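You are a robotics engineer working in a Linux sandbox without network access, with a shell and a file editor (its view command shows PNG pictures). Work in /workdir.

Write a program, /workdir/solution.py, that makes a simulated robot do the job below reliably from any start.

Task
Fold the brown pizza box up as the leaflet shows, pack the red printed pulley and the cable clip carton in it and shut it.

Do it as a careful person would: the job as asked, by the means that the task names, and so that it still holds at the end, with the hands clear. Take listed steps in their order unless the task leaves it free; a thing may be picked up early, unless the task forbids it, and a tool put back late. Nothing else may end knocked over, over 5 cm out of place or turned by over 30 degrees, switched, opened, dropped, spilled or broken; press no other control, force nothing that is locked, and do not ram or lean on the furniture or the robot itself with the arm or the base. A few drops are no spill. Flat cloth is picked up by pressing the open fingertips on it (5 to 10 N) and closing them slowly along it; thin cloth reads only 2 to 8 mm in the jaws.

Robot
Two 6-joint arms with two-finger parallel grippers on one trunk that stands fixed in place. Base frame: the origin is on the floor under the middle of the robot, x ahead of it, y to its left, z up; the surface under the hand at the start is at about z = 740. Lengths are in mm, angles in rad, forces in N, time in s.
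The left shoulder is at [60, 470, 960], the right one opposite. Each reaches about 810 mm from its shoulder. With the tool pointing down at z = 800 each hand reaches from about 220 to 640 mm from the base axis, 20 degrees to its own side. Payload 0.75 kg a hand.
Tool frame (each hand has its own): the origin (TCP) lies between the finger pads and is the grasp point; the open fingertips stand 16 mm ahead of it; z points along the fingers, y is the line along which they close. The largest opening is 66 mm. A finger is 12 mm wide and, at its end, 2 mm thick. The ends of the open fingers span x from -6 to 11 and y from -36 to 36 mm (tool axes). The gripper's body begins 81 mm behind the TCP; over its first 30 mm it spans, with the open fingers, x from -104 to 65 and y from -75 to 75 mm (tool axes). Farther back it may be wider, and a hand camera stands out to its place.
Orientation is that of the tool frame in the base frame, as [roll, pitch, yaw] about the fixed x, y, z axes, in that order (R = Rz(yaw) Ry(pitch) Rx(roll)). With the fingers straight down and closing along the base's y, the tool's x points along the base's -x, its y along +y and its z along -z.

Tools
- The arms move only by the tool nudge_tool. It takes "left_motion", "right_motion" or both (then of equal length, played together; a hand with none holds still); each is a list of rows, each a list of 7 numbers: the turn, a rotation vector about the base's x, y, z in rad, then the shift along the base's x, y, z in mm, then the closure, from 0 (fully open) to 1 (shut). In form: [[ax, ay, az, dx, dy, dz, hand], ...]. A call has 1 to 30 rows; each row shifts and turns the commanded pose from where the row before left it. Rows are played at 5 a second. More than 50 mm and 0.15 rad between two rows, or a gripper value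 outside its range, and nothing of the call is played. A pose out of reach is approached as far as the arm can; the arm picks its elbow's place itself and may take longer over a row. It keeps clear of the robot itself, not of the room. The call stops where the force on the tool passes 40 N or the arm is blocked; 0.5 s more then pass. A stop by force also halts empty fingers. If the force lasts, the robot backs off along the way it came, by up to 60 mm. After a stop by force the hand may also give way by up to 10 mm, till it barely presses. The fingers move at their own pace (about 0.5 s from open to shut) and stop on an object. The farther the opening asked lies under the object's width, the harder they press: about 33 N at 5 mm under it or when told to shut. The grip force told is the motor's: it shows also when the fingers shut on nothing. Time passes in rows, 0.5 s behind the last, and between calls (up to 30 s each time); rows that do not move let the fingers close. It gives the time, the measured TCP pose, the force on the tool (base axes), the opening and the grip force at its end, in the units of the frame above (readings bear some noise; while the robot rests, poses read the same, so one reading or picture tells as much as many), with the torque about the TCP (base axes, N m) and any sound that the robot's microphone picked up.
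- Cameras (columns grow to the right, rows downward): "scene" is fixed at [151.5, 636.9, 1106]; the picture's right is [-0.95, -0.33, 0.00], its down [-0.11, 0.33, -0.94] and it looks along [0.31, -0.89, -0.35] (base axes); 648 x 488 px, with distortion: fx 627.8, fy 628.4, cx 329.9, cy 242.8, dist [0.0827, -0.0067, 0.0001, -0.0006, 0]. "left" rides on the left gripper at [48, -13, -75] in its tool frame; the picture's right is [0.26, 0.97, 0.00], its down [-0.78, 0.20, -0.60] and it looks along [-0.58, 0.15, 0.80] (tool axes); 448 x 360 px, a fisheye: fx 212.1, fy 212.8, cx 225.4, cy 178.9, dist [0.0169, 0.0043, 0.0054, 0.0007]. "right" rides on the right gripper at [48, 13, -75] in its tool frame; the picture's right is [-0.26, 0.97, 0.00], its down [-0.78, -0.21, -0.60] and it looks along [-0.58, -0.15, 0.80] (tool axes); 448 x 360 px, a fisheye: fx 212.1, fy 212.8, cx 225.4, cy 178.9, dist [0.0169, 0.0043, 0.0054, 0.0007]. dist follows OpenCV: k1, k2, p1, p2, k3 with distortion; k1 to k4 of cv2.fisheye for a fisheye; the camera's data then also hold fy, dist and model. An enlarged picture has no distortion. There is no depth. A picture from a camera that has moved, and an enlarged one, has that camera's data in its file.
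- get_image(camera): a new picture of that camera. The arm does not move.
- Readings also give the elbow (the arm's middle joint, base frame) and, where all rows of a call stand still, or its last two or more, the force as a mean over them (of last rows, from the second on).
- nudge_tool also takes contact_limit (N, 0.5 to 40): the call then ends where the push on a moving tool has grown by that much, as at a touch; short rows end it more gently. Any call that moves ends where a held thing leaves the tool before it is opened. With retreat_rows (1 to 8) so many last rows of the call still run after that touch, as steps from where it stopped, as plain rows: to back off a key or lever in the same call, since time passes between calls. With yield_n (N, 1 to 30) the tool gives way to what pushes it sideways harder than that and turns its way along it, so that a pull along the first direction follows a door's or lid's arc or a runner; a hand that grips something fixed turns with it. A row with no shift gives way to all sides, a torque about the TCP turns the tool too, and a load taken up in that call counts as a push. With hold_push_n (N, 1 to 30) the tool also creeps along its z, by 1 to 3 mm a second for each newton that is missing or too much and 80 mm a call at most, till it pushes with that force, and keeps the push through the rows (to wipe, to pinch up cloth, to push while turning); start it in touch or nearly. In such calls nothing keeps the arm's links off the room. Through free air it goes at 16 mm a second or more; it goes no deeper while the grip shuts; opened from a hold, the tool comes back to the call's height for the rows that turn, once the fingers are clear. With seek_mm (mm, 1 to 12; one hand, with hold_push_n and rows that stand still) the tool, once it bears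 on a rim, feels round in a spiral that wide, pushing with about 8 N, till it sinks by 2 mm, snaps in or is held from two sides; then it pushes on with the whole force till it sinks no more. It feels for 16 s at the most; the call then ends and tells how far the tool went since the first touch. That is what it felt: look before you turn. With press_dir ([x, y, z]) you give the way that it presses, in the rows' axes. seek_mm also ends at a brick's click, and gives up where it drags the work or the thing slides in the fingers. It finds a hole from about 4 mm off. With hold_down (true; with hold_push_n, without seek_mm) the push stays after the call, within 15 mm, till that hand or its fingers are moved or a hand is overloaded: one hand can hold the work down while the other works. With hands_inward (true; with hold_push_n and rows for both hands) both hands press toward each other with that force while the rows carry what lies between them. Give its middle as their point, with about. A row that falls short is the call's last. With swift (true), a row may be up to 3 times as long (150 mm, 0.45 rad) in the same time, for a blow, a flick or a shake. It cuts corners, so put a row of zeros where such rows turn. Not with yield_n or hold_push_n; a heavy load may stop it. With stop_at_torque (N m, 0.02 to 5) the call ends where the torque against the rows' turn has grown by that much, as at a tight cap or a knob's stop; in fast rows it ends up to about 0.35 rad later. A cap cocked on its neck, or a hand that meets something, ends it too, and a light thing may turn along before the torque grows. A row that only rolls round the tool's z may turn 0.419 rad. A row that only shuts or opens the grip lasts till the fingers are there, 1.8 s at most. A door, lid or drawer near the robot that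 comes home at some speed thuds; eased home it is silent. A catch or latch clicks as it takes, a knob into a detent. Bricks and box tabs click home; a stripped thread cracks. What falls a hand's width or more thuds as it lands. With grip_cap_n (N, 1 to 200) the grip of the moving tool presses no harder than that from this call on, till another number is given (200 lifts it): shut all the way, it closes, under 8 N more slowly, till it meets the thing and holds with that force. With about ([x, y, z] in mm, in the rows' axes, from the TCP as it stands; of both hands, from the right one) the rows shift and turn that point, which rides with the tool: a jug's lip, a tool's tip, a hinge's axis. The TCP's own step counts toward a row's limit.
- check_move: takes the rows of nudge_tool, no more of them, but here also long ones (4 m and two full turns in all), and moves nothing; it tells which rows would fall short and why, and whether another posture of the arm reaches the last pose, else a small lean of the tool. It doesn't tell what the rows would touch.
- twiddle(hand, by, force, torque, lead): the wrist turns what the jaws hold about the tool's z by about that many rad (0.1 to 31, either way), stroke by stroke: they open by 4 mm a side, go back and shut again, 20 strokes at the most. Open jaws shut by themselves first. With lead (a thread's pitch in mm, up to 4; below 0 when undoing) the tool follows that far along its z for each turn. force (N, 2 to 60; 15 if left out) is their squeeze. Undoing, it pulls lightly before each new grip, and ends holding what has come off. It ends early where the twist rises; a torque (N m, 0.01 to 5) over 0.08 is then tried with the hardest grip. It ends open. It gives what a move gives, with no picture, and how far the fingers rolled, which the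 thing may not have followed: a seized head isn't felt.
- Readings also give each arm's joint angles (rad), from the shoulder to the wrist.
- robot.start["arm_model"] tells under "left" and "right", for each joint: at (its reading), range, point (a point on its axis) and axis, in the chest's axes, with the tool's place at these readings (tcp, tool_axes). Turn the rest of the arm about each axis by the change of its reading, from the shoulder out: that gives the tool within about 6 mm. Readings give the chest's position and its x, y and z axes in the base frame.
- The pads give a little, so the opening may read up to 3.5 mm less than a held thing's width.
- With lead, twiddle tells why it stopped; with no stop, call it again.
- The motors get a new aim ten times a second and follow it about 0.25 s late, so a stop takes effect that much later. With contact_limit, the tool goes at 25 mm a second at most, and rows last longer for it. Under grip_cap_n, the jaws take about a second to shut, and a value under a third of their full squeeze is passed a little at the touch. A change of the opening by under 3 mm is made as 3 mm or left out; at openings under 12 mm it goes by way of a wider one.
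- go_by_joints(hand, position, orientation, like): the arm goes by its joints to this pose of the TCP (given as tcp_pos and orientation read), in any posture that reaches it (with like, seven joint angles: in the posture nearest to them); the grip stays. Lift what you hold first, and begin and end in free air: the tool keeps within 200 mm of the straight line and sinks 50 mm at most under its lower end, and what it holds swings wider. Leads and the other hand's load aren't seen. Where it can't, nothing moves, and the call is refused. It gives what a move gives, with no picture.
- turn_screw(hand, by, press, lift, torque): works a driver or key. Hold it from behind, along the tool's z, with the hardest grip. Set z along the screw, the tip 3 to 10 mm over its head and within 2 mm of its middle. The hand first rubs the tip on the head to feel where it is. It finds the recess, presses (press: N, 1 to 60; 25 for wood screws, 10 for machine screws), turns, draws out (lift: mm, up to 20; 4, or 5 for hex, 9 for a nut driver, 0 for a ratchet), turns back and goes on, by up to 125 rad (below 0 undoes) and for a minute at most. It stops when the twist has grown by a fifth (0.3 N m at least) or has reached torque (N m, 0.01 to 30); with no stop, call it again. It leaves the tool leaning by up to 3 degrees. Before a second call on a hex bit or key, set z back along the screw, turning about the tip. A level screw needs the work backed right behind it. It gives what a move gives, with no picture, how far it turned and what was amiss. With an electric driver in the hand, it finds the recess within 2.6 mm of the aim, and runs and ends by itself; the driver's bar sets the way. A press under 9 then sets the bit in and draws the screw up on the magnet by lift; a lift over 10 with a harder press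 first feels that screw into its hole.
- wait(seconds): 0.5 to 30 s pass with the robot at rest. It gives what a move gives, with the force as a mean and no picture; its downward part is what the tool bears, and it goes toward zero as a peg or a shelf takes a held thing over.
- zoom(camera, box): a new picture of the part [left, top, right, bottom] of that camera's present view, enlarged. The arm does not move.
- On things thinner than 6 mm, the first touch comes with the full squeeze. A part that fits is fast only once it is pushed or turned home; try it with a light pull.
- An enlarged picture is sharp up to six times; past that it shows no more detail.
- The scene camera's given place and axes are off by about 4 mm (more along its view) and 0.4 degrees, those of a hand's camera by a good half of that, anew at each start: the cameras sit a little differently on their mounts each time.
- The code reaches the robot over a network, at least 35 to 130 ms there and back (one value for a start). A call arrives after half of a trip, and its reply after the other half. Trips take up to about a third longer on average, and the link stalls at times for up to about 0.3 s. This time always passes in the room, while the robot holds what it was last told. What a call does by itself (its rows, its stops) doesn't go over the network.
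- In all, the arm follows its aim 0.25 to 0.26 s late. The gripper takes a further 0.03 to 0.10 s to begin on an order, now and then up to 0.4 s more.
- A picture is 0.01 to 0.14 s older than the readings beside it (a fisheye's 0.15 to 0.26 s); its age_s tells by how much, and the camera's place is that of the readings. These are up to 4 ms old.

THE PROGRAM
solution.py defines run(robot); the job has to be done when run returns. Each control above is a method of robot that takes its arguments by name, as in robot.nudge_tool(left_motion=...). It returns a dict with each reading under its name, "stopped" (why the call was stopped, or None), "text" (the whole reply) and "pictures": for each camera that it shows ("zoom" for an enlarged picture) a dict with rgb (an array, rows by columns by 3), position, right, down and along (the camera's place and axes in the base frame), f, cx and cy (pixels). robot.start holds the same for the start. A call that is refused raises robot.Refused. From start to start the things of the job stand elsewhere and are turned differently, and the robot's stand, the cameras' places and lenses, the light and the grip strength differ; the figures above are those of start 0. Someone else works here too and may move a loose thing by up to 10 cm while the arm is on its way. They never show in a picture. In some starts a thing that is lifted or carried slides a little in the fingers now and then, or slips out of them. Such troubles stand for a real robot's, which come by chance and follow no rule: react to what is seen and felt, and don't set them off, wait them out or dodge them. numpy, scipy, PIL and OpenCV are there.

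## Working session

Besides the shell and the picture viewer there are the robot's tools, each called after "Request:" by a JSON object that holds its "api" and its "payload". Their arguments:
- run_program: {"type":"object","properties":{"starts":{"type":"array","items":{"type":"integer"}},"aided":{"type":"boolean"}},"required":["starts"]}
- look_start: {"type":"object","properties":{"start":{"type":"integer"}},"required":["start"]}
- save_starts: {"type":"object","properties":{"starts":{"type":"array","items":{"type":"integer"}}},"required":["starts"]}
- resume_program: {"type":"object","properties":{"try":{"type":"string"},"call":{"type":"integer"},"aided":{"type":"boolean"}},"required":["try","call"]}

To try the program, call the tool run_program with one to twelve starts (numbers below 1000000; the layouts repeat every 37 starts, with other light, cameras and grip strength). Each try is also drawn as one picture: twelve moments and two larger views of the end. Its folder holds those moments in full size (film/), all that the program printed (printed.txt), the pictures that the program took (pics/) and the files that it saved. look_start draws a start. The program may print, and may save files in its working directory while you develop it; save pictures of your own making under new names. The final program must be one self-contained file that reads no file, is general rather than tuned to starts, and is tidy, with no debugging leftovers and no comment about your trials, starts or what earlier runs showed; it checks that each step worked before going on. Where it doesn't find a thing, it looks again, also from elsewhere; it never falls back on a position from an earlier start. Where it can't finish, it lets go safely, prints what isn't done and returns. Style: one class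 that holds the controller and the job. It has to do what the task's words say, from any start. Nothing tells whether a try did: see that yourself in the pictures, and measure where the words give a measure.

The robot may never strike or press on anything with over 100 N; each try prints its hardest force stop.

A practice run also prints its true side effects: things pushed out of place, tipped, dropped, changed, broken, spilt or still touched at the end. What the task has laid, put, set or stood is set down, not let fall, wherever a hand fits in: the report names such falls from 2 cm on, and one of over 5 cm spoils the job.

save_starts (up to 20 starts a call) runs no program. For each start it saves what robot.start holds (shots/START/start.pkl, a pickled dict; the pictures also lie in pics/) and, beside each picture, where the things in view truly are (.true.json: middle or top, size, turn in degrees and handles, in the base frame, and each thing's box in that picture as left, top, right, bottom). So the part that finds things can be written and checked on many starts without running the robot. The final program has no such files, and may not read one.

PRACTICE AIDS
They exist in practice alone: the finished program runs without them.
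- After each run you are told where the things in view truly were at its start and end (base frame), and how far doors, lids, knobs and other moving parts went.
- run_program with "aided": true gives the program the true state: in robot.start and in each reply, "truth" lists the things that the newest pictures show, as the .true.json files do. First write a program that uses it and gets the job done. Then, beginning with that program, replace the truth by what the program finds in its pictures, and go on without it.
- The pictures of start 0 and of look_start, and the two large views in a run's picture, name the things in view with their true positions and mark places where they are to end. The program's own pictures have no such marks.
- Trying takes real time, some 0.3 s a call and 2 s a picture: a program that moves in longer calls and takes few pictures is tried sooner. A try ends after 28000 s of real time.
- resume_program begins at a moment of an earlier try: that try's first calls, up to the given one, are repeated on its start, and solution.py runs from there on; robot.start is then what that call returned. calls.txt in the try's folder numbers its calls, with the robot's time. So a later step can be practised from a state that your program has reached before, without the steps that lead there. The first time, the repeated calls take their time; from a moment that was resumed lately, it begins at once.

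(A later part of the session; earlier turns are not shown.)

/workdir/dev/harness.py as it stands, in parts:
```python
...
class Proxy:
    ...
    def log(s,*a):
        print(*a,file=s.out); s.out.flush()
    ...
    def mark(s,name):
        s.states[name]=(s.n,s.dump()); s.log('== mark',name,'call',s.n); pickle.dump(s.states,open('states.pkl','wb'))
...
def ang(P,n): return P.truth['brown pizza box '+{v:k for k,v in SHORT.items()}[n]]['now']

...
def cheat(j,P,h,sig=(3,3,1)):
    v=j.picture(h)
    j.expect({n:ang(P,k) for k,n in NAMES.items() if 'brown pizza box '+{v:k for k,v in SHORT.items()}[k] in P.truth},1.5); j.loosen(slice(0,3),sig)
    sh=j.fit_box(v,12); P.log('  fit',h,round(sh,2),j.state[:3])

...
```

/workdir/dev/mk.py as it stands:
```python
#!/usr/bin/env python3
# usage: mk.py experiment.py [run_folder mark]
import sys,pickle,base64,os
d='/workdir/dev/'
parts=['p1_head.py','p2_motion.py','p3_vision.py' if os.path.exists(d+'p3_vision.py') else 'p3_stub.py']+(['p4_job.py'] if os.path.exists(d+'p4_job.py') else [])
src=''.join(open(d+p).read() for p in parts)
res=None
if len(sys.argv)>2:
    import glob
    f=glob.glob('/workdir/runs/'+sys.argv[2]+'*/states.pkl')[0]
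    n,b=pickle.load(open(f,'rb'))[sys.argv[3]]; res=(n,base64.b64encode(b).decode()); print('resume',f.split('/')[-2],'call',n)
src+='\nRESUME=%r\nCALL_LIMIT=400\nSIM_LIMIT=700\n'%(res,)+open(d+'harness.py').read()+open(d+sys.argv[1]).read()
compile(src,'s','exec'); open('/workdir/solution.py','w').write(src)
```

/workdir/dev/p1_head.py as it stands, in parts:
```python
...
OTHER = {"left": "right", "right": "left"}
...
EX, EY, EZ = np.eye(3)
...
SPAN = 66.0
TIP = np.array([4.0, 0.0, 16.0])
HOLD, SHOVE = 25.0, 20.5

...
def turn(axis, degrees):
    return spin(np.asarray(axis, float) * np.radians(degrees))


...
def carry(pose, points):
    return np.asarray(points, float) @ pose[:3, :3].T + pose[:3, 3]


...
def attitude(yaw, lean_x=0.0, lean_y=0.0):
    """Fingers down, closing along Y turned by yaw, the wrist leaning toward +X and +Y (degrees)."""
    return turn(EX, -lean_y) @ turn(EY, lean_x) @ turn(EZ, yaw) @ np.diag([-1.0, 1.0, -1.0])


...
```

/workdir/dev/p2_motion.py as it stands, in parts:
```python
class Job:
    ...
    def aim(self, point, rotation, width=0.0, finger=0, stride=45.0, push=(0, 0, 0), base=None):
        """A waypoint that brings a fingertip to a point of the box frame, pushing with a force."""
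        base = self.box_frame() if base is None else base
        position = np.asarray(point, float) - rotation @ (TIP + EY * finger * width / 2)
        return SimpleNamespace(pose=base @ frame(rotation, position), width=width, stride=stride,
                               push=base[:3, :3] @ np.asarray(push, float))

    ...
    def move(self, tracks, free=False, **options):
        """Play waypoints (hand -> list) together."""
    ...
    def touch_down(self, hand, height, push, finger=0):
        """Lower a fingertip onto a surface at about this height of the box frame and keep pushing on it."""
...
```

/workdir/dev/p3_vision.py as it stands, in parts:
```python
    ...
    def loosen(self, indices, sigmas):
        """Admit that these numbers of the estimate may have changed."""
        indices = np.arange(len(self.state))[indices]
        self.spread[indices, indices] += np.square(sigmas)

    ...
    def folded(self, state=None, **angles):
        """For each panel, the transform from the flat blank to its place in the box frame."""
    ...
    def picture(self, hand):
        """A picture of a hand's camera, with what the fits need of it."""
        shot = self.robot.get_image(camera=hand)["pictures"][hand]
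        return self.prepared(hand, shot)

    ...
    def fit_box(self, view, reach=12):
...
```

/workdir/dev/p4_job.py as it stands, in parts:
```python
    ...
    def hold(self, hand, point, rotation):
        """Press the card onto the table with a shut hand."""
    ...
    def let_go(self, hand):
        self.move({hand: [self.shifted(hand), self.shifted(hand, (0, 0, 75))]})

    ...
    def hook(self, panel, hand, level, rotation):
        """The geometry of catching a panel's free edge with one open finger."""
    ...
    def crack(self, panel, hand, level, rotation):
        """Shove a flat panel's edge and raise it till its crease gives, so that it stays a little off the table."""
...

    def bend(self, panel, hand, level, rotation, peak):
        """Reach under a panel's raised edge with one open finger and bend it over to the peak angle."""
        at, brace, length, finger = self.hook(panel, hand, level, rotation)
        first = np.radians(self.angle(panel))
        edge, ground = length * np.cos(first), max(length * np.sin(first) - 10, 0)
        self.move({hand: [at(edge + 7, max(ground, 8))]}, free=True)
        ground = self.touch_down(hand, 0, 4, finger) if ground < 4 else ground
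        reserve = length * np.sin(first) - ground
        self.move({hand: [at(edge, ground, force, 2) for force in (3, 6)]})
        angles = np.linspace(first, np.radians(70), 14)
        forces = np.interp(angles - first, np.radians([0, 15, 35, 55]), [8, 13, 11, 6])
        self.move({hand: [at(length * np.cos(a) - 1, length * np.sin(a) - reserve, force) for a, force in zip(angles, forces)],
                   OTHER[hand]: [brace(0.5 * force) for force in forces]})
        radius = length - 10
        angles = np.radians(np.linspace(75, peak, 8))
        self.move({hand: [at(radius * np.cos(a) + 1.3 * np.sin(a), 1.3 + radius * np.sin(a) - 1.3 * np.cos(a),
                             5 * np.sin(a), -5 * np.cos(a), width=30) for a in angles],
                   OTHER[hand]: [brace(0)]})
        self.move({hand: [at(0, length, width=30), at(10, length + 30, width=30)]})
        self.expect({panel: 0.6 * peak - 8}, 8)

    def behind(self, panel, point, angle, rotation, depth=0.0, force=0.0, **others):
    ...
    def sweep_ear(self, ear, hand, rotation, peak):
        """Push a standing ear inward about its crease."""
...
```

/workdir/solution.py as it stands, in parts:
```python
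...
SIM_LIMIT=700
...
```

```bash
cd /workdir; W=200 ./lk 036 '^#(3[7-9]|4.|5.)' | sed 's/nBE=0.[0-9]//; s/WT=0.[0-9]//'
```

```text
036_start10
#37 pic left box[385 56 741] -9 fS=9.0 
#38 48s L tip[107.5 46.4 17.2] lag[2.8 -3.7 3] F[-8.5 3.2 1] w66 box[385 56 741] -9 fS=9.0 
#39 49s L tip[107.3 46.5 10.7] lag[2.6 -3.4 2.5] F[3.3 -0.8 10.7] w65 box[385 56 741] -9 fS=9.0 
#40 50s L tip[107.2 44 11.9] lag[-0.2 -2.6 1.2] F[-5.1 1.8 0.5] w66 box[385 56 741] -9 fS=9.1 
#41 52s L tip[94.3 46 11.1] lag[-3.2 -4.1 -1.4] F[8.4 1 -0.6] w66 box[385 56 741] -9 fS=9.0 
#42 55s L tip[64.6 46.7 49.8] lag[-0.2 -3.4 -1.2] F[11.7 -1.6 -0.1] w66 R tip[-15.1 46.6 8] lag[-0.7 0.1 -0.2] F[-3.1 0.5 21.5] w0 box[385 56 741] -9 fS=68.6 
#43 57s L tip[37.9 44.8 31.5] lag[7.3 -6 14.1] F[6.1 -1.2 17.9] w30 R tip[-15.1 46.2 7.9] lag[-0.6 -0.3 -0.3] F[0.8 2.7 21.6] w0 box[385 56 741] -9 fS=140.6 fFE=-10.0  fBE=-10.0
#44 58s L tip[75.9 48.4 81.5] lag[-0.8 -2.6 -0.4] F[-0 0.1 -2.4] w30 box[385 56 741] -9 fS=71.8 fFE=-1.0  fBE=-1.0
#45 60s R tip[-16.9 45.9 78.6] lag[-2.3 -0.6 -4.6] F[-0.9 0.6 -2.9] w0 box[385 56 742] -9 fS=71.1 fFE=-1.0  fBE=-1.0
#46 61s R tip[21.7 42 12.6] lag[6.6 -4 -1.3] F[-3.7 -5.4 2.5] w0 box[385 56 742] -9 fS=71.1 fFE=-1.0  fBE=-1.0
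#47 62s R tip[19.4 45.9 8.5] lag[4.2 -0.2 2.8] F[-3.3 -7.6 7.7] w0 box[386 58 741] -9 fS=71.1 fFE=-1.0  fBE=-1.0
#48 63s R tip[19.7 46.7 8] lag[0.2 0.9 -0.5] F[-5.6 -10.6 21.7] w0 box[386 58 741] -9 fS=71.1 fFE=-1.0  fBE=-1.0
#49 65s R tip[19.9 46.3 8.1] lag[0.4 0.5 -0.4] F[1.3 -2 32.8] w0 box[386 59 741] -9 fS=71.1 fFE=-1.0  fBE=-1.0
#50 66s R tip[19.8 46.7 8.1] lag[0.5 0.9 -0.4] F[-5.2 -4.9 25.5] w0 box[386 59 741] -9 fS=71.1 fFE=-1.0  fBE=-1.0
#51 68s L tip[-106.5 44.1 29.2] lag[-0.4 -4.4 9.6] F[0 -0.3 1.9] w66 box[386 59 741] -9 fS=71.1 fFE=-1.0  fBE=-1.0
#52 pic left box[386 59 741] -9 fS=71.1 fFE=-1.0  fBE=-1.0
#53 69s L tip[-102.8 47.4 14.6] lag[0.3 -1.2 1] F[-0 -1.3 2.3] w66 box[386 59 741] -9 fS=71.1 fFE=-1.0  fBE=-1.0
#54 70s L tip[-103 49.1 8.4] lag[0.2 0.5 1.6] F[-1.8 1.9 18.1] w66 box[386 59 741] -9 fS=71.1 fFE=-1.0  fBE=-1.0
#55 72s L tip[-103.1 49 8.4] lag[-0.1 -0.1 -0] F[-1.7 2.3 8.6] w66 box[386 59 741] -9 fS=71.1 fFE=-1.0  fBE=-1.0
#56 73s L tip[-99.2 50 8.1] lag[-0.8 1.3 -0.4] F[-22.1 1.7 15.7] w66 R tip[20.6 43.9 7.8] lag[0.2 -0 -0.7] F[11.5 -5.9 31.4] w0 box[386 59 741] -9 fS=71.1 fFE=-1.0  fBE=-1.0
#57 75s L tip[-96.5 53.5 8.7] lag[-0.1 4.6 -12.8] F[0.1 -0.8 1.2] w66 box[390 60 741] -11 nS=0.5 fS=70.7 fFE=-1.0  fBE=-1.0 FW=0.7 !! stopped in row 4 (right hand): the force on the tool passed
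07:21:07
```

```bash
cd /workdir/dev; cat > e16.py <<'EOF'
CALL_LIMIT=200; SIM_LIMIT=360
HOLD=20
def experiment(j,P):
    B=attitude(-90,0,-37)
    j.hold('right',(-15,46),B)
    hand='left'
    for lean,press,N in ((8,8,9),(8,26,9),(14,26,9),(4,26,9),(8,18,9),(8,26,6)):
        R=attitude(-90+lean*0.6,lean,30)
        at,brace,length,finger=j.hook('far wall',hand,52,R)
        j.move({hand:[at(length+8,45),at(length+8,14)]},free=True)
        j.loosen(slice(0,3),[2,2,0.7]); j.fit_box(j.picture(hand))
        j.move({hand:[at(length+4,8)]},free=True)
        g=j.touch_down(hand,0,3,finger)
        j.move({hand:[at(length,g,n,2) for n in (2,5,5)]})
        j.move({hand:[at(length,g,n,d) for n,d in ((5,press/2),(6,press),(N,press),(N,press))]})
        j.move({hand:[at(length,g,N,press/2),at(length,g,N,0),at(length-1,g+7,N,0,2.5)]})
        j.move({hand:[at(length-3,g+20,N,0,2.5)]})
        P.log('== mark trial',lean,press,N,ang(P,'fS'))
        j.move({hand:[at(length-1,g+12,N/2,0),at(length+8,g+12)]})
EOF
./mk.py e16.py 029_start10 aligned
```

```text
resume 029_start10 call 21
```

Request:
{"api": "resume_program", "payload": {"try": "029_start10", "call": 21, "aided": true}}

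```text
start 10: the program ran to its end; ended at 104 s after 65 calls; force stops 0; side effects: order box is still touched; picture: runs/037_start10/film.png
truly, at the start (base frame, mm): brown pizza box middle [323.0, -103.0, 741.0], turned 148.0 degrees; red printed pulley middle [548.0, 37.0, 748.0], turned 163.0 degrees; brown pizza box inside top [322.0, -105.0, 743.0], turned 148.0 degrees; cable clip carton middle [538.0, -215.0, 748.0], turned -80.0 degrees; brown pizza box right front ear middle [292.0, 48.0, 741.0], turned to -0.0 degrees (shut 90.0, open 0.0); brown pizza box inner wall middle [411.0, 38.0, 741.0], turned to -0.0 degrees (shut 90.0, open 0.0); brown pizza box wall top middle [396.0, 15.0, 741.0], turned to -0.0 degrees (shut 90.0, open 0.0); brown pizza box front wall middle [381.0, -9.0, 741.0], turned to -0.0 degrees (shut 90.0, open 0.0); brown pizza box left back ear middle [354.0, -253.0, 741.0], turned to 0.0 degrees (shut 90.0, open 0.0); brown pizza box left side middle [413.0, -159.0, 741.0], turned to -0.0 degrees (shut 90.0, open 0.0); brown pizza box back wall middle [264.0, -198.0, 741.0], turned to -0.0 degrees (shut 90.0, open 0.0); brown pizza box right side middle [233.0, -47.0, 741.0], turned to 0.0 degrees (shut 90.0, open 0.0); brown pizza box left front ear middle [472.0, -64.0, 741.0], turned to -0.0 degrees (shut 90.0, open 0.0); brown pizza box left lid wing middle [288.0, -341.0, 741.0], turned to 0.0 degrees (shut 90.0, open 0.0); brown pizza box lid middle [208.0, -288.0, 741.0], turned to -0.0 degrees (shut 90.0, open 0.0); red scrap tray middle [455.0, 295.0, 754.0], turned -90.0 degrees
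truly, at the end (base frame, mm): brown pizza box middle [376.0, 62.0, 741.0], turned 172.0 degrees; red printed pulley middle [548.0, 37.0, 748.0], turned 163.0 degrees; brown pizza box inside top [376.0, 60.0, 743.0], turned 172.0 degrees; cable clip carton middle [538.0, -215.0, 748.0], turned -80.0 degrees; brown pizza box left side middle [481.0, 47.0, 744.0], turned to 5.4 degrees (shut 90.0, open 0.0); brown pizza box left front ear middle [496.0, 159.0, 744.0], turned to 0.0 degrees (shut 90.0, open 0.0); brown pizza box front wall middle [391.0, 172.0, 742.0], turned to 0.1 degrees (shut 90.0, open 0.0); brown pizza box right side middle [271.0, 76.0, 742.0], turned to 0.4 degrees (shut 90.0, open 0.0); brown pizza box wall top middle [395.0, 199.0, 742.0], turned to 0.4 degrees (shut 90.0, open 0.0); brown pizza box right front ear middle [286.0, 187.0, 742.0], turned to 0.2 degrees (shut 90.0, open 0.0); brown pizza box inner wall middle [398.0, 227.0, 742.0], turned to 0.0 degrees (shut 90.0, open 0.0); brown pizza box back wall middle [361.0, -49.0, 741.0], turned to 0.0 degrees (shut 90.0, open 0.0); brown pizza box left back ear middle [466.0, -62.0, 744.0], turned to 0.1 degrees (shut 90.0, open 0.0); brown pizza box right back ear middle [256.0, -34.0, 742.0], turned to 0.5 degrees (shut 90.0, open 0.0); red scrap tray middle [455.0, 295.0, 754.0], turned -90.0 degrees; brown pizza box lid middle [347.0, -154.0, 742.0], turned to -0.0 degrees (shut 90.0, open 0.0)
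truly, parts that move: brown pizza box right front ear turns from 90 (shut) to 0 (open) degrees: -0 at the start, -0 to 0.2 on the way, 0.2 at the end; brown pizza box inner wall turns from 90 (shut) to 0 (open) degrees: -0 at the start, -0 to -0 on the way, 0 at the end; brown pizza box wall top turns from 90 (shut) to 0 (open) degrees: -0 at the start, -0 to 0.5 on the way, 0.4 at the end; brown pizza box front wall turns from 90 (shut) to 0 (open) degrees: -0 at the start, -0 to 0.1 on the way, 0.1 at the end; brown pizza box left back ear turns from 90 (shut) to 0 (open) degrees: 0 at the start, 0 to 0.2 on the way, 0.1 at the end; brown pizza box left side turns from 90 (shut) to 0 (open) degrees: -0 at the start, -0 to 20.8 on the way, 5.4 at the end; brown pizza box back wall turns from 90 (shut) to 0 (open) degrees: -0 at the start, -0 to -0 on the way, 0 at the end; brown pizza box right side turns from 90 (shut) to 0 (open) degrees: 0 at the start, 0 to 0.4 on the way, 0.4 at the end
```

```bash
cd /workdir; W=200 ./lk 037 . | sed 's/nBE=0.[0-9]//; s/WT=0.[0-9]//; s/box\[[^]]*\] -[0-9]*//' | grep -v pic | tail -n +6
```

```text
#26 34s R tip[-12.9 46.8 8] lag[0.2 0.1 -0.2] F[-0.4 -0.5 18.4] w0   
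#27 36s L tip[101.5 56.4 11.9] lag[-4.1 4.2 -7.4] F[-6.2 2.2 1.6] w66   
#29 37s L tip[100.5 49.8 11.8] lag[-1.5 -2.1 -1.5] F[1.6 -1.6 1.7] w66   
#30 38s L tip[100.9 49.7 10.4] lag[-1 -2.2 2.7] F[-12 5.8 10.9] w65   
#31 39s L tip[103 49.3 11.8] lag[2 -0.4 1.4] F[-4.6 0.6 0.7] w66   
#32 40s L tip[100.2 50.3 10.4] lag[2.2 -1.7 -1.5] F[10 -2.2 1.6] w66   
#33 42s L tip[99 50.9 10.5] lag[1 -1.1 -1.4] F[13.4 -0.6 5.9] w66  
#34 43s L tip[95.6 50.1 13.2] lag[-1.2 -1.9 -5.8] F[16.6 -2.2 -3.3] w66  fS=2.9 
#35 45s L tip[92.8 51.3 22.7] lag[-1.9 -0.8 -9.2] F[16.2 -1 -5.1] w66  fS=14.1 
== mark trial 8 8 9 14.1
#36 46s L tip[108.8 52.2 24.9] lag[2.8 0.3 1] F[-7.6 3.6 2.7] w66  
#37 47s L tip[111.7 51.8 23.2] lag[5.6 -0.1 3.9] F[-0.9 0.4 1.5] w66  
#39 48s L tip[104.1 53.5 10.8] lag[2.2 1.5 -2.5] F[9.4 -2.2 -1.2] w66  
#40 49s L tip[103.8 53.3 10.6] lag[1.8 1.4 2.8] F[-2.7 2.8 10.4] w65  
#41 51s L tip[103.5 52.4 10.6] lag[-0.3 -0.9 -0] F[5.7 -1.6 -0.9] w66  
#42 52s L tip[96.6 52.8 10.9] lag[-1.3 0.9 0.1] F[9.2 -1 0.7] w66  
#43 53s L tip[96.4 54 10] lag[-1.7 1.8 -0.7] F[11.1 0.8 24.8] w66  
#44 55s L tip[94.3 53.6 13.6] lag[-2.5 1.6 -4.1] F[14.2 0.7 -3.8] w66  fS=3.3 
#45 57s L tip[92 54.1 22.8] lag[-2.7 2.1 -7.9] F[17 -0.7 -4.8] w66  fS=14.0 
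== mark trial 8 26 9 14.0
#46 58s L tip[103.7 50.4 22.5] lag[-2 -1.5 -0.3] F[-6.4 3.8 0.4] w66  
#47 59s L tip[103.8 48.3 21.2] lag[-2.8 -3.6 -2.1] F[-7.8 2.2 1.5] w66  
#49 60s L tip[103.2 49.4 15.6] lag[0.3 -2.3 -1.7] F[10.8 -5.2 -1.2] w66  
#50 61s L tip[103.4 49.3 15.3] lag[0.5 -2.4 3.9] F[-0.6 0.5 9] w65  
#51 62s L tip[105.8 49 16.5] lag[2.3 -0.3 1.2] F[6.6 -3.3 -1.8] w66  
#52 63s L tip[97.5 52.2 15.5] lag[-1.3 0.4 -1.4] F[15.3 -5.1 -1.9] w66  
#53 65s L tip[97.2 53.2 14.8] lag[-2 1.2 -2] F[16.5 -3.2 19.9] w66  
#54 66s L tip[94.4 54.5 19.5] lag[-3.3 2.7 -4.5] F[13.4 -0.8 -3.7] w66  fS=4.5 
#55 68s L tip[85.7 50.1 30] lag[-9.8 -1.9 -7.1] F[8.1 -2.7 -2.2] w66  
== mark trial 14 26 9 0.0
#56 69s L tip[107.1 56 30] lag[0.3 4.2 1] F[-5.5 2.4 1.9] w66  
#57 70s L tip[103.4 54.1 19.9] lag[-2.3 2 3.3] F[0.7 0.4 0.7] w66  
#59 71s L tip[100.6 53.3 8.8] lag[-1 1.3 -1.9] F[6.8 -1.3 -1.2] w66  
#60 72s L tip[102.4 51.7 8.5] lag[0.7 -0.2 3.3] F[-3.6 3.1 10.5] w65  
#61 74s L tip[102.4 51.5 8.9] lag[0 -0.2 0.3] F[-1.6 -0.1 -0.6] w66  
#62 75s L tip[96.5 51.7 8.9] lag[-1.2 -0.2 -0.3] F[3.8 1.4 2.5] w66  
#63 76s L tip[95.6 52.7 7.9] lag[-2.2 0.5 -1.2] F[12.2 -0.3 21.8] w66  
#64 78s L tip[94.7 52.2 13.9] lag[-2 0.3 -2.3] F[14.5 -0.9 -3.2] w66  fS=6.2 
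#65 80s L tip[91.9 53.2 23.9] lag[-2.5 1.2 -5.2] F[15.2 -1.7 -5.1] w66  fS=18.0 
== mark trial 4 26 9 18.0
#66 81s L tip[105.1 53.4 22.3] lag[-0.5 1.4 1.1] F[-5.5 2.9 0.5] w66  fS=2.3 
#67 82s L tip[105.5 52.2 18.2] lag[-0.4 0.3 -1.2] F[-6.3 4.3 1] w66  fS=2.3 
#69 83s L tip[103.9 53.9 11.6] lag[1.9 2 -1.7] F[7.6 -3 -2.9] w66  fS=2.3 
#70 84s L tip[102.6 50.7 11.7] lag[0.5 -1.1 3.9] F[-2 2.2 7.7] w66  fS=2.3 
#71 85s L tip[102.5 50.7 11.6] lag[-0.1 -0 -0.1] F[6.5 -2.6 -0.2] w66  fS=2.3 
#72 86s L tip[95.4 51.8 11.6] lag[-2.5 -0.1 -0.3] F[10.8 -1.5 0.3] w66  fS=2.2 
#73 88s L tip[95.3 52.4 11.1] lag[-2.8 0.3 -0.7] F[10.5 0.6 13.7] w66  fS=2.1 
#74 90s L tip[94.2 51.9 17.6] lag[-2.7 -0 -1.3] F[13.3 0 -4.1] w66  fS=8.8 
#75 91s L tip[91.8 51.7 27.7] lag[-3 -0.2 -4.2] F[16.1 -3.1 -4.3] w66  fS=20.8 
== mark trial 8 18 9 20.8
#76 92s L tip[104.2 51.6 27.6] lag[-1.7 -0.3 3.8] F[-7.6 3.3 1.1] w66  fS=4.5 
#77 93s L tip[108 51.5 24.3] lag[1.8 -0.2 4.9] F[-0.7 0 0.4] w66  fS=4.5 
#79 94s L tip[98.8 51.4 12.7] lag[-3.1 -0.5 -0.7] F[0.3 0.3 -0.6] w66  fS=4.5 
#80 96s L tip[99.9 51.2 11.9] lag[-1.9 -0.6 4] F[-8.6 6.7 15.4] w64  fS=4.5 
#81 97s L tip[100.9 50.8 13] lag[0.9 -0.4 1.1] F[-3.3 2 0.2] w66  fS=4.5 
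#82 98s L tip[96.8 51.1 12.1] lag[-1.1 -0.9 -0.7] F[7.5 -1 1] w66  fS=4.5 
#83 100s L tip[96.4 52.6 11.1] lag[-1.7 0.4 -1.6] F[6.3 -0.2 22.8] w66  fS=4.5 
#84 101s L tip[94.5 51 14.8] lag[-2.4 -1.1 -5] F[13.2 -3 -3.3] w66  fS=7.4 
#85 103s L tip[92.1 51 25.6] lag[-2.6 -1 -7.2] F[14.1 -4.1 -5.4] w66  fS=20.2 
== mark trial 8 26 6 20.2
#86 104s L tip[105.3 51.2 24.3] lag[-0.5 -0.8 -0.5] F[-7.3 2.8 1] w66  fS=5.4 
07:27:13
```

```bash
cd /workdir/dev
python3 - <<'EOF'
s=open('p1_head.py').read().replace("HOLD, SHOVE = 25.0, 20.5","HOLD, SHOVE = 22.0, 12.0"); open('p1_head.py','w').write(s)
s=open('p4_job.py').read()
s=s.replace("""                   OTHER[hand]: [brace(0)]})
        self.move({hand: [at(0, length, width=30)""","""                   OTHER[hand]: [brace(0)]})
        if dwell:
            self.reading = self.robot.wait(seconds=dwell)
        self.move({hand: [at(0, length, width=30)""").replace("def bend(self, panel, hand, level, rotation, peak):","def bend(self, panel, hand, level, rotation, peak, dwell=0):")
open('p4_job.py','w').write(s)
EOF
cat > e17.py <<'EOF'
CALL_LIMIT=200; SIM_LIMIT=360
def experiment(j,P):
    B=attitude(-90,0,-37)
    for name,sg,R,dw in (('far wall',1,attitude(-85,5,30),30),('near wall',-1,attitude(-95,-5,15),8)):
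        j.hold('right',(-15*sg,46),B)
        j.crack(name,'left',52,R)
        cheat(j,P,'left')
        j.bend(name,'left',52,R,145,dw)
        if sg>0: j.let_go('right')
    j.move({'left':[j.aim((0,70,130),attitude(-90,0,15),66)]},free=True)
    cheat(j,P,'left')
    P.mark('walls')
EOF
./mk.py e17.py 029_start10 aligned
```

```text
resume 029_start10 call 21
```

Request:
{"api": "resume_program", "payload": {"try": "029_start10", "call": 21, "aided": true}}

```text
start 10: the program ran to its end; ended at 134 s after 54 calls; force stops 0; side effects: order box is still touched; picture: runs/038_start10/film.png
truly, at the start (base frame, mm): brown pizza box middle [323.0, -103.0, 741.0], turned 148.0 degrees; red printed pulley middle [548.0, 37.0, 748.0], turned 163.0 degrees; brown pizza box inside top [322.0, -105.0, 743.0], turned 148.0 degrees; cable clip carton middle [538.0, -215.0, 748.0], turned -80.0 degrees; brown pizza box right front ear middle [292.0, 48.0, 741.0], turned to -0.0 degrees (shut 90.0, open 0.0); brown pizza box inner wall middle [411.0, 38.0, 741.0], turned to -0.0 degrees (shut 90.0, open 0.0); brown pizza box wall top middle [396.0, 15.0, 741.0], turned to -0.0 degrees (shut 90.0, open 0.0); brown pizza box front wall middle [381.0, -9.0, 741.0], turned to -0.0 degrees (shut 90.0, open 0.0); brown pizza box left back ear middle [354.0, -253.0, 741.0], turned to 0.0 degrees (shut 90.0, open 0.0); brown pizza box left side middle [413.0, -159.0, 741.0], turned to -0.0 degrees (shut 90.0, open 0.0); brown pizza box back wall middle [264.0, -198.0, 741.0], turned to -0.0 degrees (shut 90.0, open 0.0); brown pizza box right side middle [233.0, -47.0, 741.0], turned to 0.0 degrees (shut 90.0, open 0.0); brown pizza box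 left front ear middle [472.0, -64.0, 741.0], turned to -0.0 degrees (shut 90.0, open 0.0); brown pizza box left lid wing middle [288.0, -341.0, 741.0], turned to 0.0 degrees (shut 90.0, open 0.0); brown pizza box lid middle [208.0, -288.0, 741.0], turned to -0.0 degrees (shut 90.0, open 0.0); red scrap tray middle [455.0, 295.0, 754.0], turned -90.0 degrees
truly, at the end (base frame, mm): brown pizza box middle [385.0, 57.0, 741.0], turned 171.0 degrees; red printed pulley middle [548.0, 37.0, 748.0], turned 163.0 degrees; brown pizza box inside top [385.0, 56.0, 743.0], turned 171.0 degrees; cable clip carton middle [538.0, -215.0, 748.0], turned -80.0 degrees; brown pizza box left side middle [469.0, 44.0, 766.0], turned to 81.7 degrees (shut 90.0, open 0.0); brown pizza box front wall middle [403.0, 167.0, 742.0], turned to 0.1 degrees (shut 90.0, open 0.0); brown pizza box right side middle [305.0, 70.0, 766.0], turned to 89.8 degrees (shut 90.0, open 0.0); brown pizza box left front ear middle [487.0, 155.0, 766.0], turned to -0.6 degrees (shut 90.0, open 0.0); brown pizza box wall top middle [407.0, 195.0, 742.0], turned to 0.4 degrees (shut 90.0, open 0.0); brown pizza box right front ear middle [310.0, 181.0, 766.0], turned to -25.3 degrees (shut 90.0, open 0.0); brown pizza box inner wall middle [412.0, 222.0, 742.0], turned to 0.0 degrees (shut 90.0, open 0.0); brown pizza box back wall middle [368.0, -52.0, 741.0], turned to 0.1 degrees (shut 90.0, open 0.0); brown pizza box left back ear middle [452.0, -65.0, 766.0], turned to -0.7 degrees (shut 90.0, open 0.0); brown pizza box right back ear middle [276.0, -35.0, 766.0], turned to -25.3 degrees (shut 90.0, open 0.0); red scrap tray middle [455.0, 295.0, 754.0], turned -90.0 degrees; brown pizza box lid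 middle [351.0, -157.0, 742.0], turned to -0.1 degrees (shut 90.0, open 0.0)
truly, parts that move: brown pizza box right front ear turns from 90 (shut) to 0 (open) degrees: -0 at the start, -51 to 0.1 on the way, -25.3 at the end; brown pizza box inner wall turns from 90 (shut) to 0 (open) degrees: -0 at the start, -0 to -0 on the way, 0 at the end; brown pizza box wall top turns from 90 (shut) to 0 (open) degrees: -0 at the start, -0 to 0.5 on the way, 0.4 at the end; brown pizza box front wall turns from 90 (shut) to 0 (open) degrees: -0 at the start, -0 to 0.1 on the way, 0.1 at the end; brown pizza box left back ear turns from 90 (shut) to 0 (open) degrees: 0 at the start, -5.7 to 0.2 on the way, -0.7 at the end; brown pizza box left side turns from 90 (shut) to 0 (open) degrees: -0 at the start, -0 to 137.3 on the way, 81.7 at the end; brown pizza box back wall turns from 90 (shut) to 0 (open) degrees: -0 at the start, -0 to 0.1 on the way, 0.1 at the end; brown pizza box right side turns from 90 (shut) to 0 (open) degrees: 0 at the start, 0 to 152.5 on the way, 89.8 at the end
```

```bash
cd /workdir; W=200 ./lk 038 . | sed 's/nBE=0.[0-9]//; s/WT=0.[0-9]//; s/box\[\([0-9]* [0-9]*\) 74.\]/b[\1]/' | tail -n +9
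```

```text
#29 37s L tip[100.3 49.8 9.9] lag[-2.4 -1.3 -2] F[-3.5 0.6 2.1] w66 b[385 57] -9  
#30 38s L tip[103.7 48.3 7.8] lag[0.8 -2.7 1.2] F[-6.3 2.2 6.3] w65 b[385 57] -9  
#31 39s L tip[104 48.1 7.8] lag[1.1 -2.8 3.2] F[-10.4 6.3 9.3] w65 b[385 57] -9  
#32 40s L tip[105.4 48 7.9] lag[1.3 -0.3 0.1] F[-6.8 3.4 4.6] w66 b[385 57] -9  
#33 42s L tip[98.6 49.4 7.8] lag[0.7 -1.7 -0.5] F[12.9 0.8 7.3] w66 R tip[-13.6 48 8] lag[-0.4 1 -0.3] F[-6.5 4.3 20.2] w0 b[385 57] -9 
#34 43s L tip[94.7 48.5 16.4] lag[-0.9 -2.6 -4.9] F[17.1 -0.6 -5.2] w66 b[385 57] -9 fS=9.7 
#35 45s L tip[76.7 31.5 26.1] lag[-17.7 -19.7 -6.9] F[5.6 -2.6 -2.7] w66 b[385 57] -9 fS=2.6 
#36 46s L tip[66.9 22.6 30.4] lag[-25 -28.7 -8.9] F[6.6 -3.2 -1.9] w66 b[385 57] -9 fS=2.6 
#37 47s L tip[65.7 23.3 34.5] lag[-24.5 -27.9 -8.7] F[6.7 -4.1 -3.2] w66 b[385 56] -9 fS=2.6 
#38 48s L tip[63.9 24.4 37.7] lag[-24 -26.8 -8] F[7.8 -4.1 -2.9] w66 b[385 56] -9 fS=2.6 
#39 50s L tip[106.9 49.3 19.7] lag[2 -1.5 1.8] F[-6.9 2.6 1.7] w66 R tip[-13.7 47.1 8] lag[-0.5 0.2 -0.2] F[-0.9 -1 20] w0 b[385 56] -9 fS=2.6 
#40 pic left b[385 56] -9 fS=2.6 
 fit left 0.97 [390.9 52.3 -8.3]
#41 51s L tip[108.9 49.3 15.2] lag[4 -1.6 3.3] F[-3 1.9 0.8] w66 b[385 56] -9 fS=2.6 
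#42 52s L tip[108.2 49.8 7.7] lag[3.3 -1.1 1.8] F[-2.1 0.9 6.6] w66 b[385 56] -9 fS=2.6 
#43 54s L tip[108.3 47.9 8.7] lag[0.1 -1.9 0.9] F[-2.7 2.3 0.6] w66 b[385 56] -9 fS=2.6 
#44 54s L tip[97.2 48.7 8.3] lag[-0.4 -2.2 -0.9] F[8.3 -0.4 0.5] w66 b[385 56] -9 fS=2.6 
#45 58s L tip[63.8 49.2 53.3] lag[-0.6 -1.8 0.2] F[11.1 -1.6 -1.4] w66 R tip[-13.9 47.3 7.9] lag[-0.6 0.4 -0.3] F[-1.7 3.6 21.8] w0 b[385 56] -9 fS=71.4 
#46 60s L tip[38.2 47.3 33.7] lag[2.5 -4 7.2] F[8.9 -4.1 4.3] w30 R tip[-14 46.9 8] lag[-0.6 0.1 -0.2] F[-0.7 0.8 19.9] w0 b[385 56] -9 fS=136.1 fFE=-2.5  fBE=-2.5
#47 91s L tip[36.3 47.8 33.5] lag[0.7 -3.6 7] F[5.1 -2.7 2.2] w31 R tip[-14.8 47.4 8] lag[-1.3 0.6 -0.2] F[-0.9 0.2 21.4] w0 b[384 57] -9 fS=137.3 fFE=-5.7  fBE=-5.7
#48 92s L tip[77.8 51.7 84.2] lag[1.1 0.1 3.4] F[-0.8 -0.6 -1.4] w30 b[384 57] -9 fS=82.0 fFE=-0.7  fBE=-0.7
#49 93s R tip[-15.8 47.6 75.5] lag[-2.3 0.8 -7.6] F[0.3 1 -3.1] w0 b[384 57] -9 fS=81.8 fFE=-0.7  fBE=-0.7
#50 94s R tip[20.3 44.6 13] lag[5.1 -1.4 -1] F[-2.7 -4.7 2.9] w0 b[384 57] -9 fS=81.8 fFE=-0.7  fBE=-0.7
#51 95s R tip[19.2 45.9 8.4] lag[4.1 -0.2 2.7] F[-3.2 -6.9 9.4] w0 b[385 58] -9 fS=81.7 fFE=-0.7  fBE=-0.7
#52 97s R tip[19.4 45.8 8.1] lag[0.2 -0 -0.3] F[-3.6 -8.4 21.3] w0 b[385 58] -9 fS=81.7 fFE=-0.7  fBE=-0.7
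#53 98s R tip[19.6 45.8 8.1] lag[0.4 -0.1 -0.3] F[-2.1 -5.8 31.2] w0 b[385 58] -9 fS=81.7 fFE=-0.7  fBE=-0.7
#54 100s R tip[19.5 45.7 8.3] lag[0.3 -0.1 -0.1] F[-1.2 1.1 21.3] w0 b[385 58] -9 fS=81.7 fFE=-0.7  fBE=-0.7
#55 102s L tip[-105.9 46.3 24.8] lag[-0.3 -3.4 7.3] F[0.4 -0.2 0.9] w66 b[385 58] -9 fS=81.7 fFE=-0.7  fBE=-0.7
#56 pic left b[385 58] -9 fS=81.7 fFE=-0.7  fBE=-0.7
#57 102s L tip[-102.7 49.8 13.2] lag[0.1 -0.1 1.7] F[-0 -0.7 2.1] w66 b[385 58] -9 fS=81.7 fFE=-0.7  fBE=-0.7
#58 104s L tip[-101.8 49.7 6.5] lag[1 -0.1 1.8] F[-2.8 2.9 13.8] w66 b[385 58] -9 fS=81.7 fFE=-0.7  fBE=-0.7
#59 105s L tip[-101.9 49.7 6.6] lag[-0.1 -0 0.1] F[-1.8 1.8 4] w66 b[385 58] -9 fS=81.7 fFE=-0.7  fBE=-0.7
#60 106s L tip[-99.5 50.9 6] lag[-1.5 0.9 -0.7] F[-13.9 -0.2 14] w66 R tip[20.1 43.4 8.1] lag[-0.1 -0.4 -0.3] F[8.7 3.2 23.6] w0 b[385 58] -9 fS=81.7 fFE=-0.7  fBE=-0.7
#61 108s L tip[-98 50.9 16.3] lag[-2 0.9 -3.4] F[-11.7 -2 -6.2] w66 b[385 58] -9 nS=12.2 fS=81.7 fFE=-0.7  fBE=-0.7
#62 110s L tip[-94.1 51 28.6] lag[0.7 1.1 -1.5] F[-11.4 -0.9 -4.5] w66 b[385 58] -9 nS=27.5 fS=81.7 fFE=-0.7  fBE=-0.7
#63 111s L tip[-92 50.9 32.2] lag[-1.5 0.9 -1] F[-14.3 -0.6 -2] w66 b[385 58] -9 nS=32.5 fS=81.7 fFE=-0.7  fBE=-0.7
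#64 113s L tip[-104.1 50.3 12.6] lag[0.7 0.4 -0.7] F[3.2 -2.5 -3.2] w66 R tip[20.3 44.5 8.1] lag[0.1 0.6 -0.3] F[0.2 1.1 23.5] w0 b[385 58] -9 nS=10.2 fS=81.7 fFE=-0.7  fBE=-0.7
#65 pic left b[385 58] -9 nS=10.2 fS=81.7 fFE=-0.7  fBE=-0.7
 fit left 1.0 [389.8 54.2 -8.3]
#66 114s L tip[-103.1 49.7 12.5] lag[0.8 -0.1 0.9] F[0.4 -0.6 1.8] w66 b[385 58] -9 nS=10.2 fS=81.7 fFE=-0.7  fBE=-0.7
#67 115s L tip[-104.5 50.7 6.5] lag[-0.5 0.8 1.5] F[-2.9 3.7 11.1] w66 b[385 58] -9 nS=10.2 fS=81.7 fFE=-0.7  fBE=-0.7
#68 116s L tip[-103.6 49.5 6.9] lag[0.9 -1 0.4] F[2.3 -2.4 -1.5] w66 b[385 58] -9 nS=10.2 fS=81.7 fFE=-0.7  fBE=-0.7
#69 117s L tip[-97.9 52.4 6.4] lag[-0.9 2.4 -0.4] F[-9.8 2.8 4.3] w66 b[385 58] -9 nS=8.9 fS=81.7 fFE=-0.7  fBE=-0.7
#70 121s L tip[-59.5 54.6 44.5] lag[4.9 4.6 0.3] F[-7.5 3.1 3.3] w66 R tip[20.6 44.3 8.2] lag[0.1 0.1 -0.2] F[6.3 4.9 19.8] w0 b[385 58] -9 nS=79.3 fS=81.7 fFE=-0.7  fBE=-0.7
#71 123s L tip[-38.4 54.6 27.4] lag[-2.7 3.4 1.1] F[-15.9 10.4 21.7] w32 R tip[21.1 44.4 7.9] lag[0.5 0.3 -0.5] F[4.3 5.8 21.5] w0 b[385 58] -9 nS=143.8 fS=81.7 nFE=-16.6 fFE=-0.7 nBE=-16.5 fBE=
#72 132s L tip[-35.6 54.4 23] lag[0.1 3.2 -3.3] F[-8.1 4.8 8.2] w31 R tip[21.2 43.8 8.1] lag[0.6 -0.4 -0.4] F[2.1 4.2 20.9] w0 b[385 57] -9 nS=152.5 fS=81.7 nFE=-51.0 fFE=-0.6 nBE=-51.0 fBE=-0.7
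#73 133s L tip[-75 52.9 76.3] lag[1.7 1.7 -4.3] F[2.3 -1.6 -2.3] w30 b[385 57] -9 nS=90.2 fS=81.7 nFE=-25.3 fFE=-0.6 nBE=-25.3 fBE=-0.7
#74 134s L tip[3.8 75.3 125.6] lag[3.9 5.1 -4.4] F[-4 2.5 0.8] w66 b[385 57] -9 nS=89.8 fS=81.7 nFE=-25.3 fFE=-0.6 nBE=-25.3 fBE=-0.7
#75 pic left b[385 57] -9 nS=89.8 fS=81.7 nFE=-25.3 fFE=-0.6 nBE=-25.3 fBE=-0.7
 fit left 0.97 [390.7 54.8 -8.5]
== mark walls call 75
07:30:57
```

```bash
cd /workdir/dev
python3 - <<'EOF'
s=open('p4_job.py').read()
s=s.replace("""        if dwell:
            self.reading = self.robot.wait(seconds=dwell)
""","""        self.dwell(dwell)
""")
s+='''
    def dwell(self, seconds):
        """Keep a fold held, so that the card sets."""
        for start in range(0, seconds, 30):
            self.reading = self.robot.wait(seconds=min(30, seconds - start))

    def grip_wall(self, hand, level, rotation):
        """Take the near wall between the fingers from above."""
        self.move({hand: [self.aim((-88, level, z), rotation, SPAN) for z in (85, 50)]}, free=True)
        self.move({hand: [self.aim((-88, level, 22), rotation, SPAN)]}, free=True)
        self.move({hand: [self.aim((x, level, 22), rotation, width) for x, width in ((-86, 40), (-83, 20), (-81.5, 0), (-81.5, 0))]})

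    def on_inner(self, x, angles, rotation, width, side, force, reach=178, stride=45.0):
        """A waypoint at which one fingertip bears on the back of the inner wall."""
        pose = self.folded(front=angles[0], rim=angles[1], inner=angles[2])["inner"]
        return self.aim(carry(pose, (x, reach, 0)), rotation, width, side * np.sign(rotation[1, 1]), stride, force * pose[:3, 2])

    def raise_front(self):
        grip, lean, x = attitude(-90, 0, -25), attitude(0, 0, 33), -44
        finger = np.sign(lean[1, 1])
        self.grip_wall("right", 0, grip)
        self.move({"right": [self.aim((-81.5, 0, 50), grip, stride=8)],
                   "left": [self.aim((x, 205, z), lean, 44, finger) for z in (70, 16)]}, free=True)
        self.move({"left": [self.aim((x, 202, 8), lean, 44, finger)]}, free=True)
        ground = self.touch_down("left", 0, 3, finger)
        self.move({"left": [self.aim((x, 180, ground + 1), lean, 44, finger, 5)]})
        self.move({"right": [self.aim((-81.5, 0, 22), grip, stride=5)] + [self.aim((-81.5, 0, 22), grip, push=-15 * EZ)] * 2})
        track = []
        for front in range(10, 91, 3):
            give = np.interp(front, [0, 20, 45], [0, 20, 12])
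            pose = self.folded(front=front, rim=0.6 * give, inner=0.45 * give)["inner"]
            slope = np.radians(max(52, front + 1.05 * give))
            tip = carry(pose, (x, 192, 0)) - np.interp(front, [10, 40], [18, 14]) * np.array([0, np.cos(slope), np.sin(slope)])
            push = np.interp(front, [10, 20, 60], [2.5, 4.5, 3]) * (turn(EX, front + 10) @ EZ)
            track.append(self.aim(tip + ground * EZ, lean, 44, finger, push=push))
        self.move({"left": track})
'''
open('p4_job.py','w').write(s)
EOF
cat > e18.py <<'EOF'
CALL_LIMIT=200; SIM_LIMIT=460
def experiment(j,P):
    B=attitude(-90,0,-37)
    for name,sg,R,dw in (('far wall',1,attitude(-85,5,30),60),('near wall',-1,attitude(-95,-5,15),15)):
        j.hold('right',(-15*sg,46),B)
        j.crack(name,'left',52,R)
        cheat(j,P,'left')
        j.bend(name,'left',52,R,140 if sg>0 else 134,dw)
        if sg>0: j.let_go('right')
    j.move({'left':[j.aim((0,70,130),attitude(-90,0,15),66)]},free=True)
    cheat(j,P,'left')
    P.mark('walls')
    for ear in ('near front ear','far front ear'):
        j.sweep_ear(ear,'left',attitude(-90,0,22),145)
    j.let_go('right')
    j.move({'left':[j.aim((0,70,130),attitude(-90,0,15),66)],'right':[j.aim((0,-120,110),attitude(-90,0,-25),66)]},free=True)
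    cheat(j,P,'left')
    P.mark('ears')
    j.hold('left',(0,10),attitude(-90,0,30))
    cheat(j,P,'right')
    for ear in ('near back ear','far back ear'):
        j.sweep_ear(ear,'right',attitude(-90,0,-25),145)
    j.let_go('left')
    j.move({'left':[j.aim((0,130,130),attitude(0,0,15),66)],'right':[j.aim((0,-40,110),attitude(-90,0,-30),66)]},free=True)
    cheat(j,P,'left'); cheat(j,P,'right')
    P.mark('ears4')
EOF
./mk.py e18.py 029_start10 aligned
```

```text
resume 029_start10 call 21
```

Request:
{"api": "resume_program", "payload": {"try": "029_start10", "call": 21, "aided": true}}

```text
start 10: the program ran to its end; ended at 211 s after 79 calls; force stops 0; side effects: none; picture: runs/039_start10/film.png
truly, at the start (base frame, mm): brown pizza box middle [323.0, -103.0, 741.0], turned 148.0 degrees; red printed pulley middle [548.0, 37.0, 748.0], turned 163.0 degrees; brown pizza box inside top [322.0, -105.0, 743.0], turned 148.0 degrees; cable clip carton middle [538.0, -215.0, 748.0], turned -80.0 degrees; brown pizza box right front ear middle [292.0, 48.0, 741.0], turned to -0.0 degrees (shut 90.0, open 0.0); brown pizza box inner wall middle [411.0, 38.0, 741.0], turned to -0.0 degrees (shut 90.0, open 0.0); brown pizza box wall top middle [396.0, 15.0, 741.0], turned to -0.0 degrees (shut 90.0, open 0.0); brown pizza box front wall middle [381.0, -9.0, 741.0], turned to -0.0 degrees (shut 90.0, open 0.0); brown pizza box left back ear middle [354.0, -253.0, 741.0], turned to 0.0 degrees (shut 90.0, open 0.0); brown pizza box left side middle [413.0, -159.0, 741.0], turned to -0.0 degrees (shut 90.0, open 0.0); brown pizza box back wall middle [264.0, -198.0, 741.0], turned to -0.0 degrees (shut 90.0, open 0.0); brown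 pizza box right side middle [233.0, -47.0, 741.0], turned to 0.0 degrees (shut 90.0, open 0.0); brown pizza box left front ear middle [472.0, -64.0, 741.0], turned to -0.0 degrees (shut 90.0, open 0.0); brown pizza box left lid wing middle [288.0, -341.0, 741.0], turned to 0.0 degrees (shut 90.0, open 0.0); brown pizza box lid middle [208.0, -288.0, 741.0], turned to -0.0 degrees (shut 90.0, open 0.0); red scrap tray middle [455.0, 295.0, 754.0], turned -90.0 degrees
truly, at the end (base frame, mm): brown pizza box middle [405.0, 47.0, 741.0], turned 174.0 degrees; red printed pulley middle [548.0, 37.0, 748.0], turned 163.0 degrees; brown pizza box inside top [405.0, 45.0, 743.0], turned 174.0 degrees; cable clip carton middle [538.0, -215.0, 748.0], turned -80.0 degrees; brown pizza box right back ear middle [333.0, -37.0, 772.0], turned to 74.4 degrees (shut 90.0, open 0.0); brown pizza box left back ear middle [458.0, -52.0, 772.0], turned to 71.6 degrees (shut 90.0, open 0.0); brown pizza box right side middle [318.0, 56.0, 765.0], turned to 75.2 degrees (shut 90.0, open 0.0); brown pizza box back wall middle [393.0, -64.0, 742.0], turned to 0.0 degrees (shut 90.0, open 0.0); brown pizza box left front ear middle [492.0, 147.0, 769.0], turned to 25.5 degrees (shut 90.0, open 0.0); brown pizza box left side middle [493.0, 37.0, 765.0], turned to 74.1 degrees (shut 90.0, open 0.0); brown pizza box wall top middle [420.0, 185.0, 742.0], turned to 0.2 degrees (shut 90.0, open 0.0); brown pizza box front wall middle [417.0, 157.0, 742.0], turned to 0.1 degrees (shut 90.0, open 0.0); brown pizza box inner wall middle [423.0, 212.0, 742.0], turned to 1.2 degrees (shut 90.0, open 0.0); brown pizza box right front ear middle [331.0, 168.0, 766.0], turned to 3.4 degrees (shut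 90.0, open 0.0); red scrap tray middle [455.0, 295.0, 754.0], turned -90.0 degrees; brown pizza box lid middle [382.0, -169.0, 742.0], turned to -0.0 degrees (shut 90.0, open 0.0)
truly, parts that move: brown pizza box right front ear turns from 90 (shut) to 0 (open) degrees: -0 at the start, -16.7 to 16.6 on the way, 3.4 at the end; brown pizza box inner wall turns from 90 (shut) to 0 (open) degrees: -0 at the start, -0 to 2 on the way, 1.2 at the end; brown pizza box wall top turns from 90 (shut) to 0 (open) degrees: -0 at the start, -0.1 to 3.5 on the way, 0.2 at the end; brown pizza box front wall turns from 90 (shut) to 0 (open) degrees: -0 at the start, -6.1 to 0.2 on the way, 0.1 at the end; brown pizza box left back ear turns from 90 (shut) to 0 (open) degrees: 0 at the start, -3 to 143 on the way, 71.6 at the end; brown pizza box left side turns from 90 (shut) to 0 (open) degrees: -0 at the start, -0 to 135.9 on the way, 74.1 at the end; brown pizza box back wall turns from 90 (shut) to 0 (open) degrees: -0 at the start, -0 to 1.5 on the way, 0 at the end; brown pizza box right side turns from 90 (shut) to 0 (open) degrees: 0 at the start, 0 to 142.1 on the way, 75.2 at the end
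```

```bash
cd /workdir; W=200 ./lk 039 'pic|!!|mark|Trouble|fS=1[0-9][0-9]|nS=1[0-9][0-9]' | sed 's/nBE=0.[0-9]//; s/WT=0.[0-9]//; s/box\[\([0-9]* [0-9]*\) 74.\]/b[\1]/'
```

```text
039_start10
#28 pic left b[385 57] -9  
#38 pic left b[385 56] -9 fS=1.8 
#44 58s L tip[38.1 47.4 34.2] lag[0.4 -4.1 5.1] F[8 -2.9 3.4] w30 R tip[-14.5 46.5 8.1] lag[-0.6 -0.2 -0.1] F[0.7 2.3 22.6] w0 b[385 56] -9 fS=135.4 fFE=-1.5  fBE=-1.4
#45 89s L tip[37.2 48.1 34.2] lag[-0.6 -3.4 5] F[4.7 -1.6 1.1] w31 R tip[-15.5 46.6 8.1] lag[-1.6 -0.1 -0.1] F[0.6 1.1 23.6] w0 b[384 56] -9 fS=135.9 fFE=-3.0  fBE=-3.0
#46 120s L tip[36.8 48.5 34.4] lag[-0.9 -3.1 5.2] F[3.6 -1.5 1.9] w30 R tip[-16 46.7 8.1] lag[-2 0 -0.2] F[-0.6 0.1 23.3] w0 b[384 57] -9 fS=135.8 fFE=-3.0  fBE=-3.0
#55 pic left b[385 59] -9 fS=80.9 fFE=-1.1  fBE=-1.1
#65 pic left b[385 59] -9 nS=11.0 fS=80.8 fFE=-1.1 fBE=-1.1
#71 153s L tip[-41 53.8 29.8] lag[-0.4 2.6 -2] F[-12.2 6.4 11.7] w31 R tip[22.8 44.9 8] lag[0.7 0.7 -0.6] F[1.5 2.2 23.9] w0 b[385 59] -9 nS=138.9 fS=80.8 nFE=-6.4 fFE=-1.0 nBE=-6.4 fBE=-1.1
#72 168s L tip[-39.6 53.7 28.3] lag[1.1 2.5 -3.5] F[-7 2.6 7.3] w31 R tip[23.2 44.7 8] lag[1 0.6 -0.6] F[1.4 1.4 24.3] w0 b[386 59] -9 nS=142.1 fS=80.8 nFE=-16.7 fFE=-1.0 nBE=-16.6 fBE=-1.0
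#75 pic left b[386 59] -9 nS=84.6 fS=80.8 nFE=-3.7 fFE=-1.0 nBE=-3.6 fBE=-1.0
== mark walls call 75
#77 176s L tip[-53.3 75.3 25.8] lag[0 21.5 -7.9] F[-13.8 21.1 11.1] w0 b[409 44] -8 t1 nS=113.0 fS=80.8 nFE=16.6 fFE=-1.0 nBE=-3.6 fBE=-1.0 FW=-6.1 WT=3.5 IW=2.0 BW=1.5
#84 pic left b[402 50] -6 nS=84.4 fS=80.9 nFE=3.4 fFE=25.6 nBE=-3.6 fBE=-1.0 IW=1.2
== mark ears call 84
#90 pic right b[405 46] -6 nS=84.4 fS=80.8 nFE=3.4 fFE=25.6 nBE=-3.6 fBE=-1.0 IW=1.2
#99 pic left b[405 47] -6 nS=75.2 fS=74.1 nFE=3.4 fFE=25.5 nBE=74.4 fBE=71.6 IW=1.2
#100 pic right b[405 47] -6 nS=75.2 fS=74.1 nFE=3.4 fFE=25.5 nBE=74.4 fBE=71.6 IW=1.2
== mark ears4 call 100
07:36:46
```

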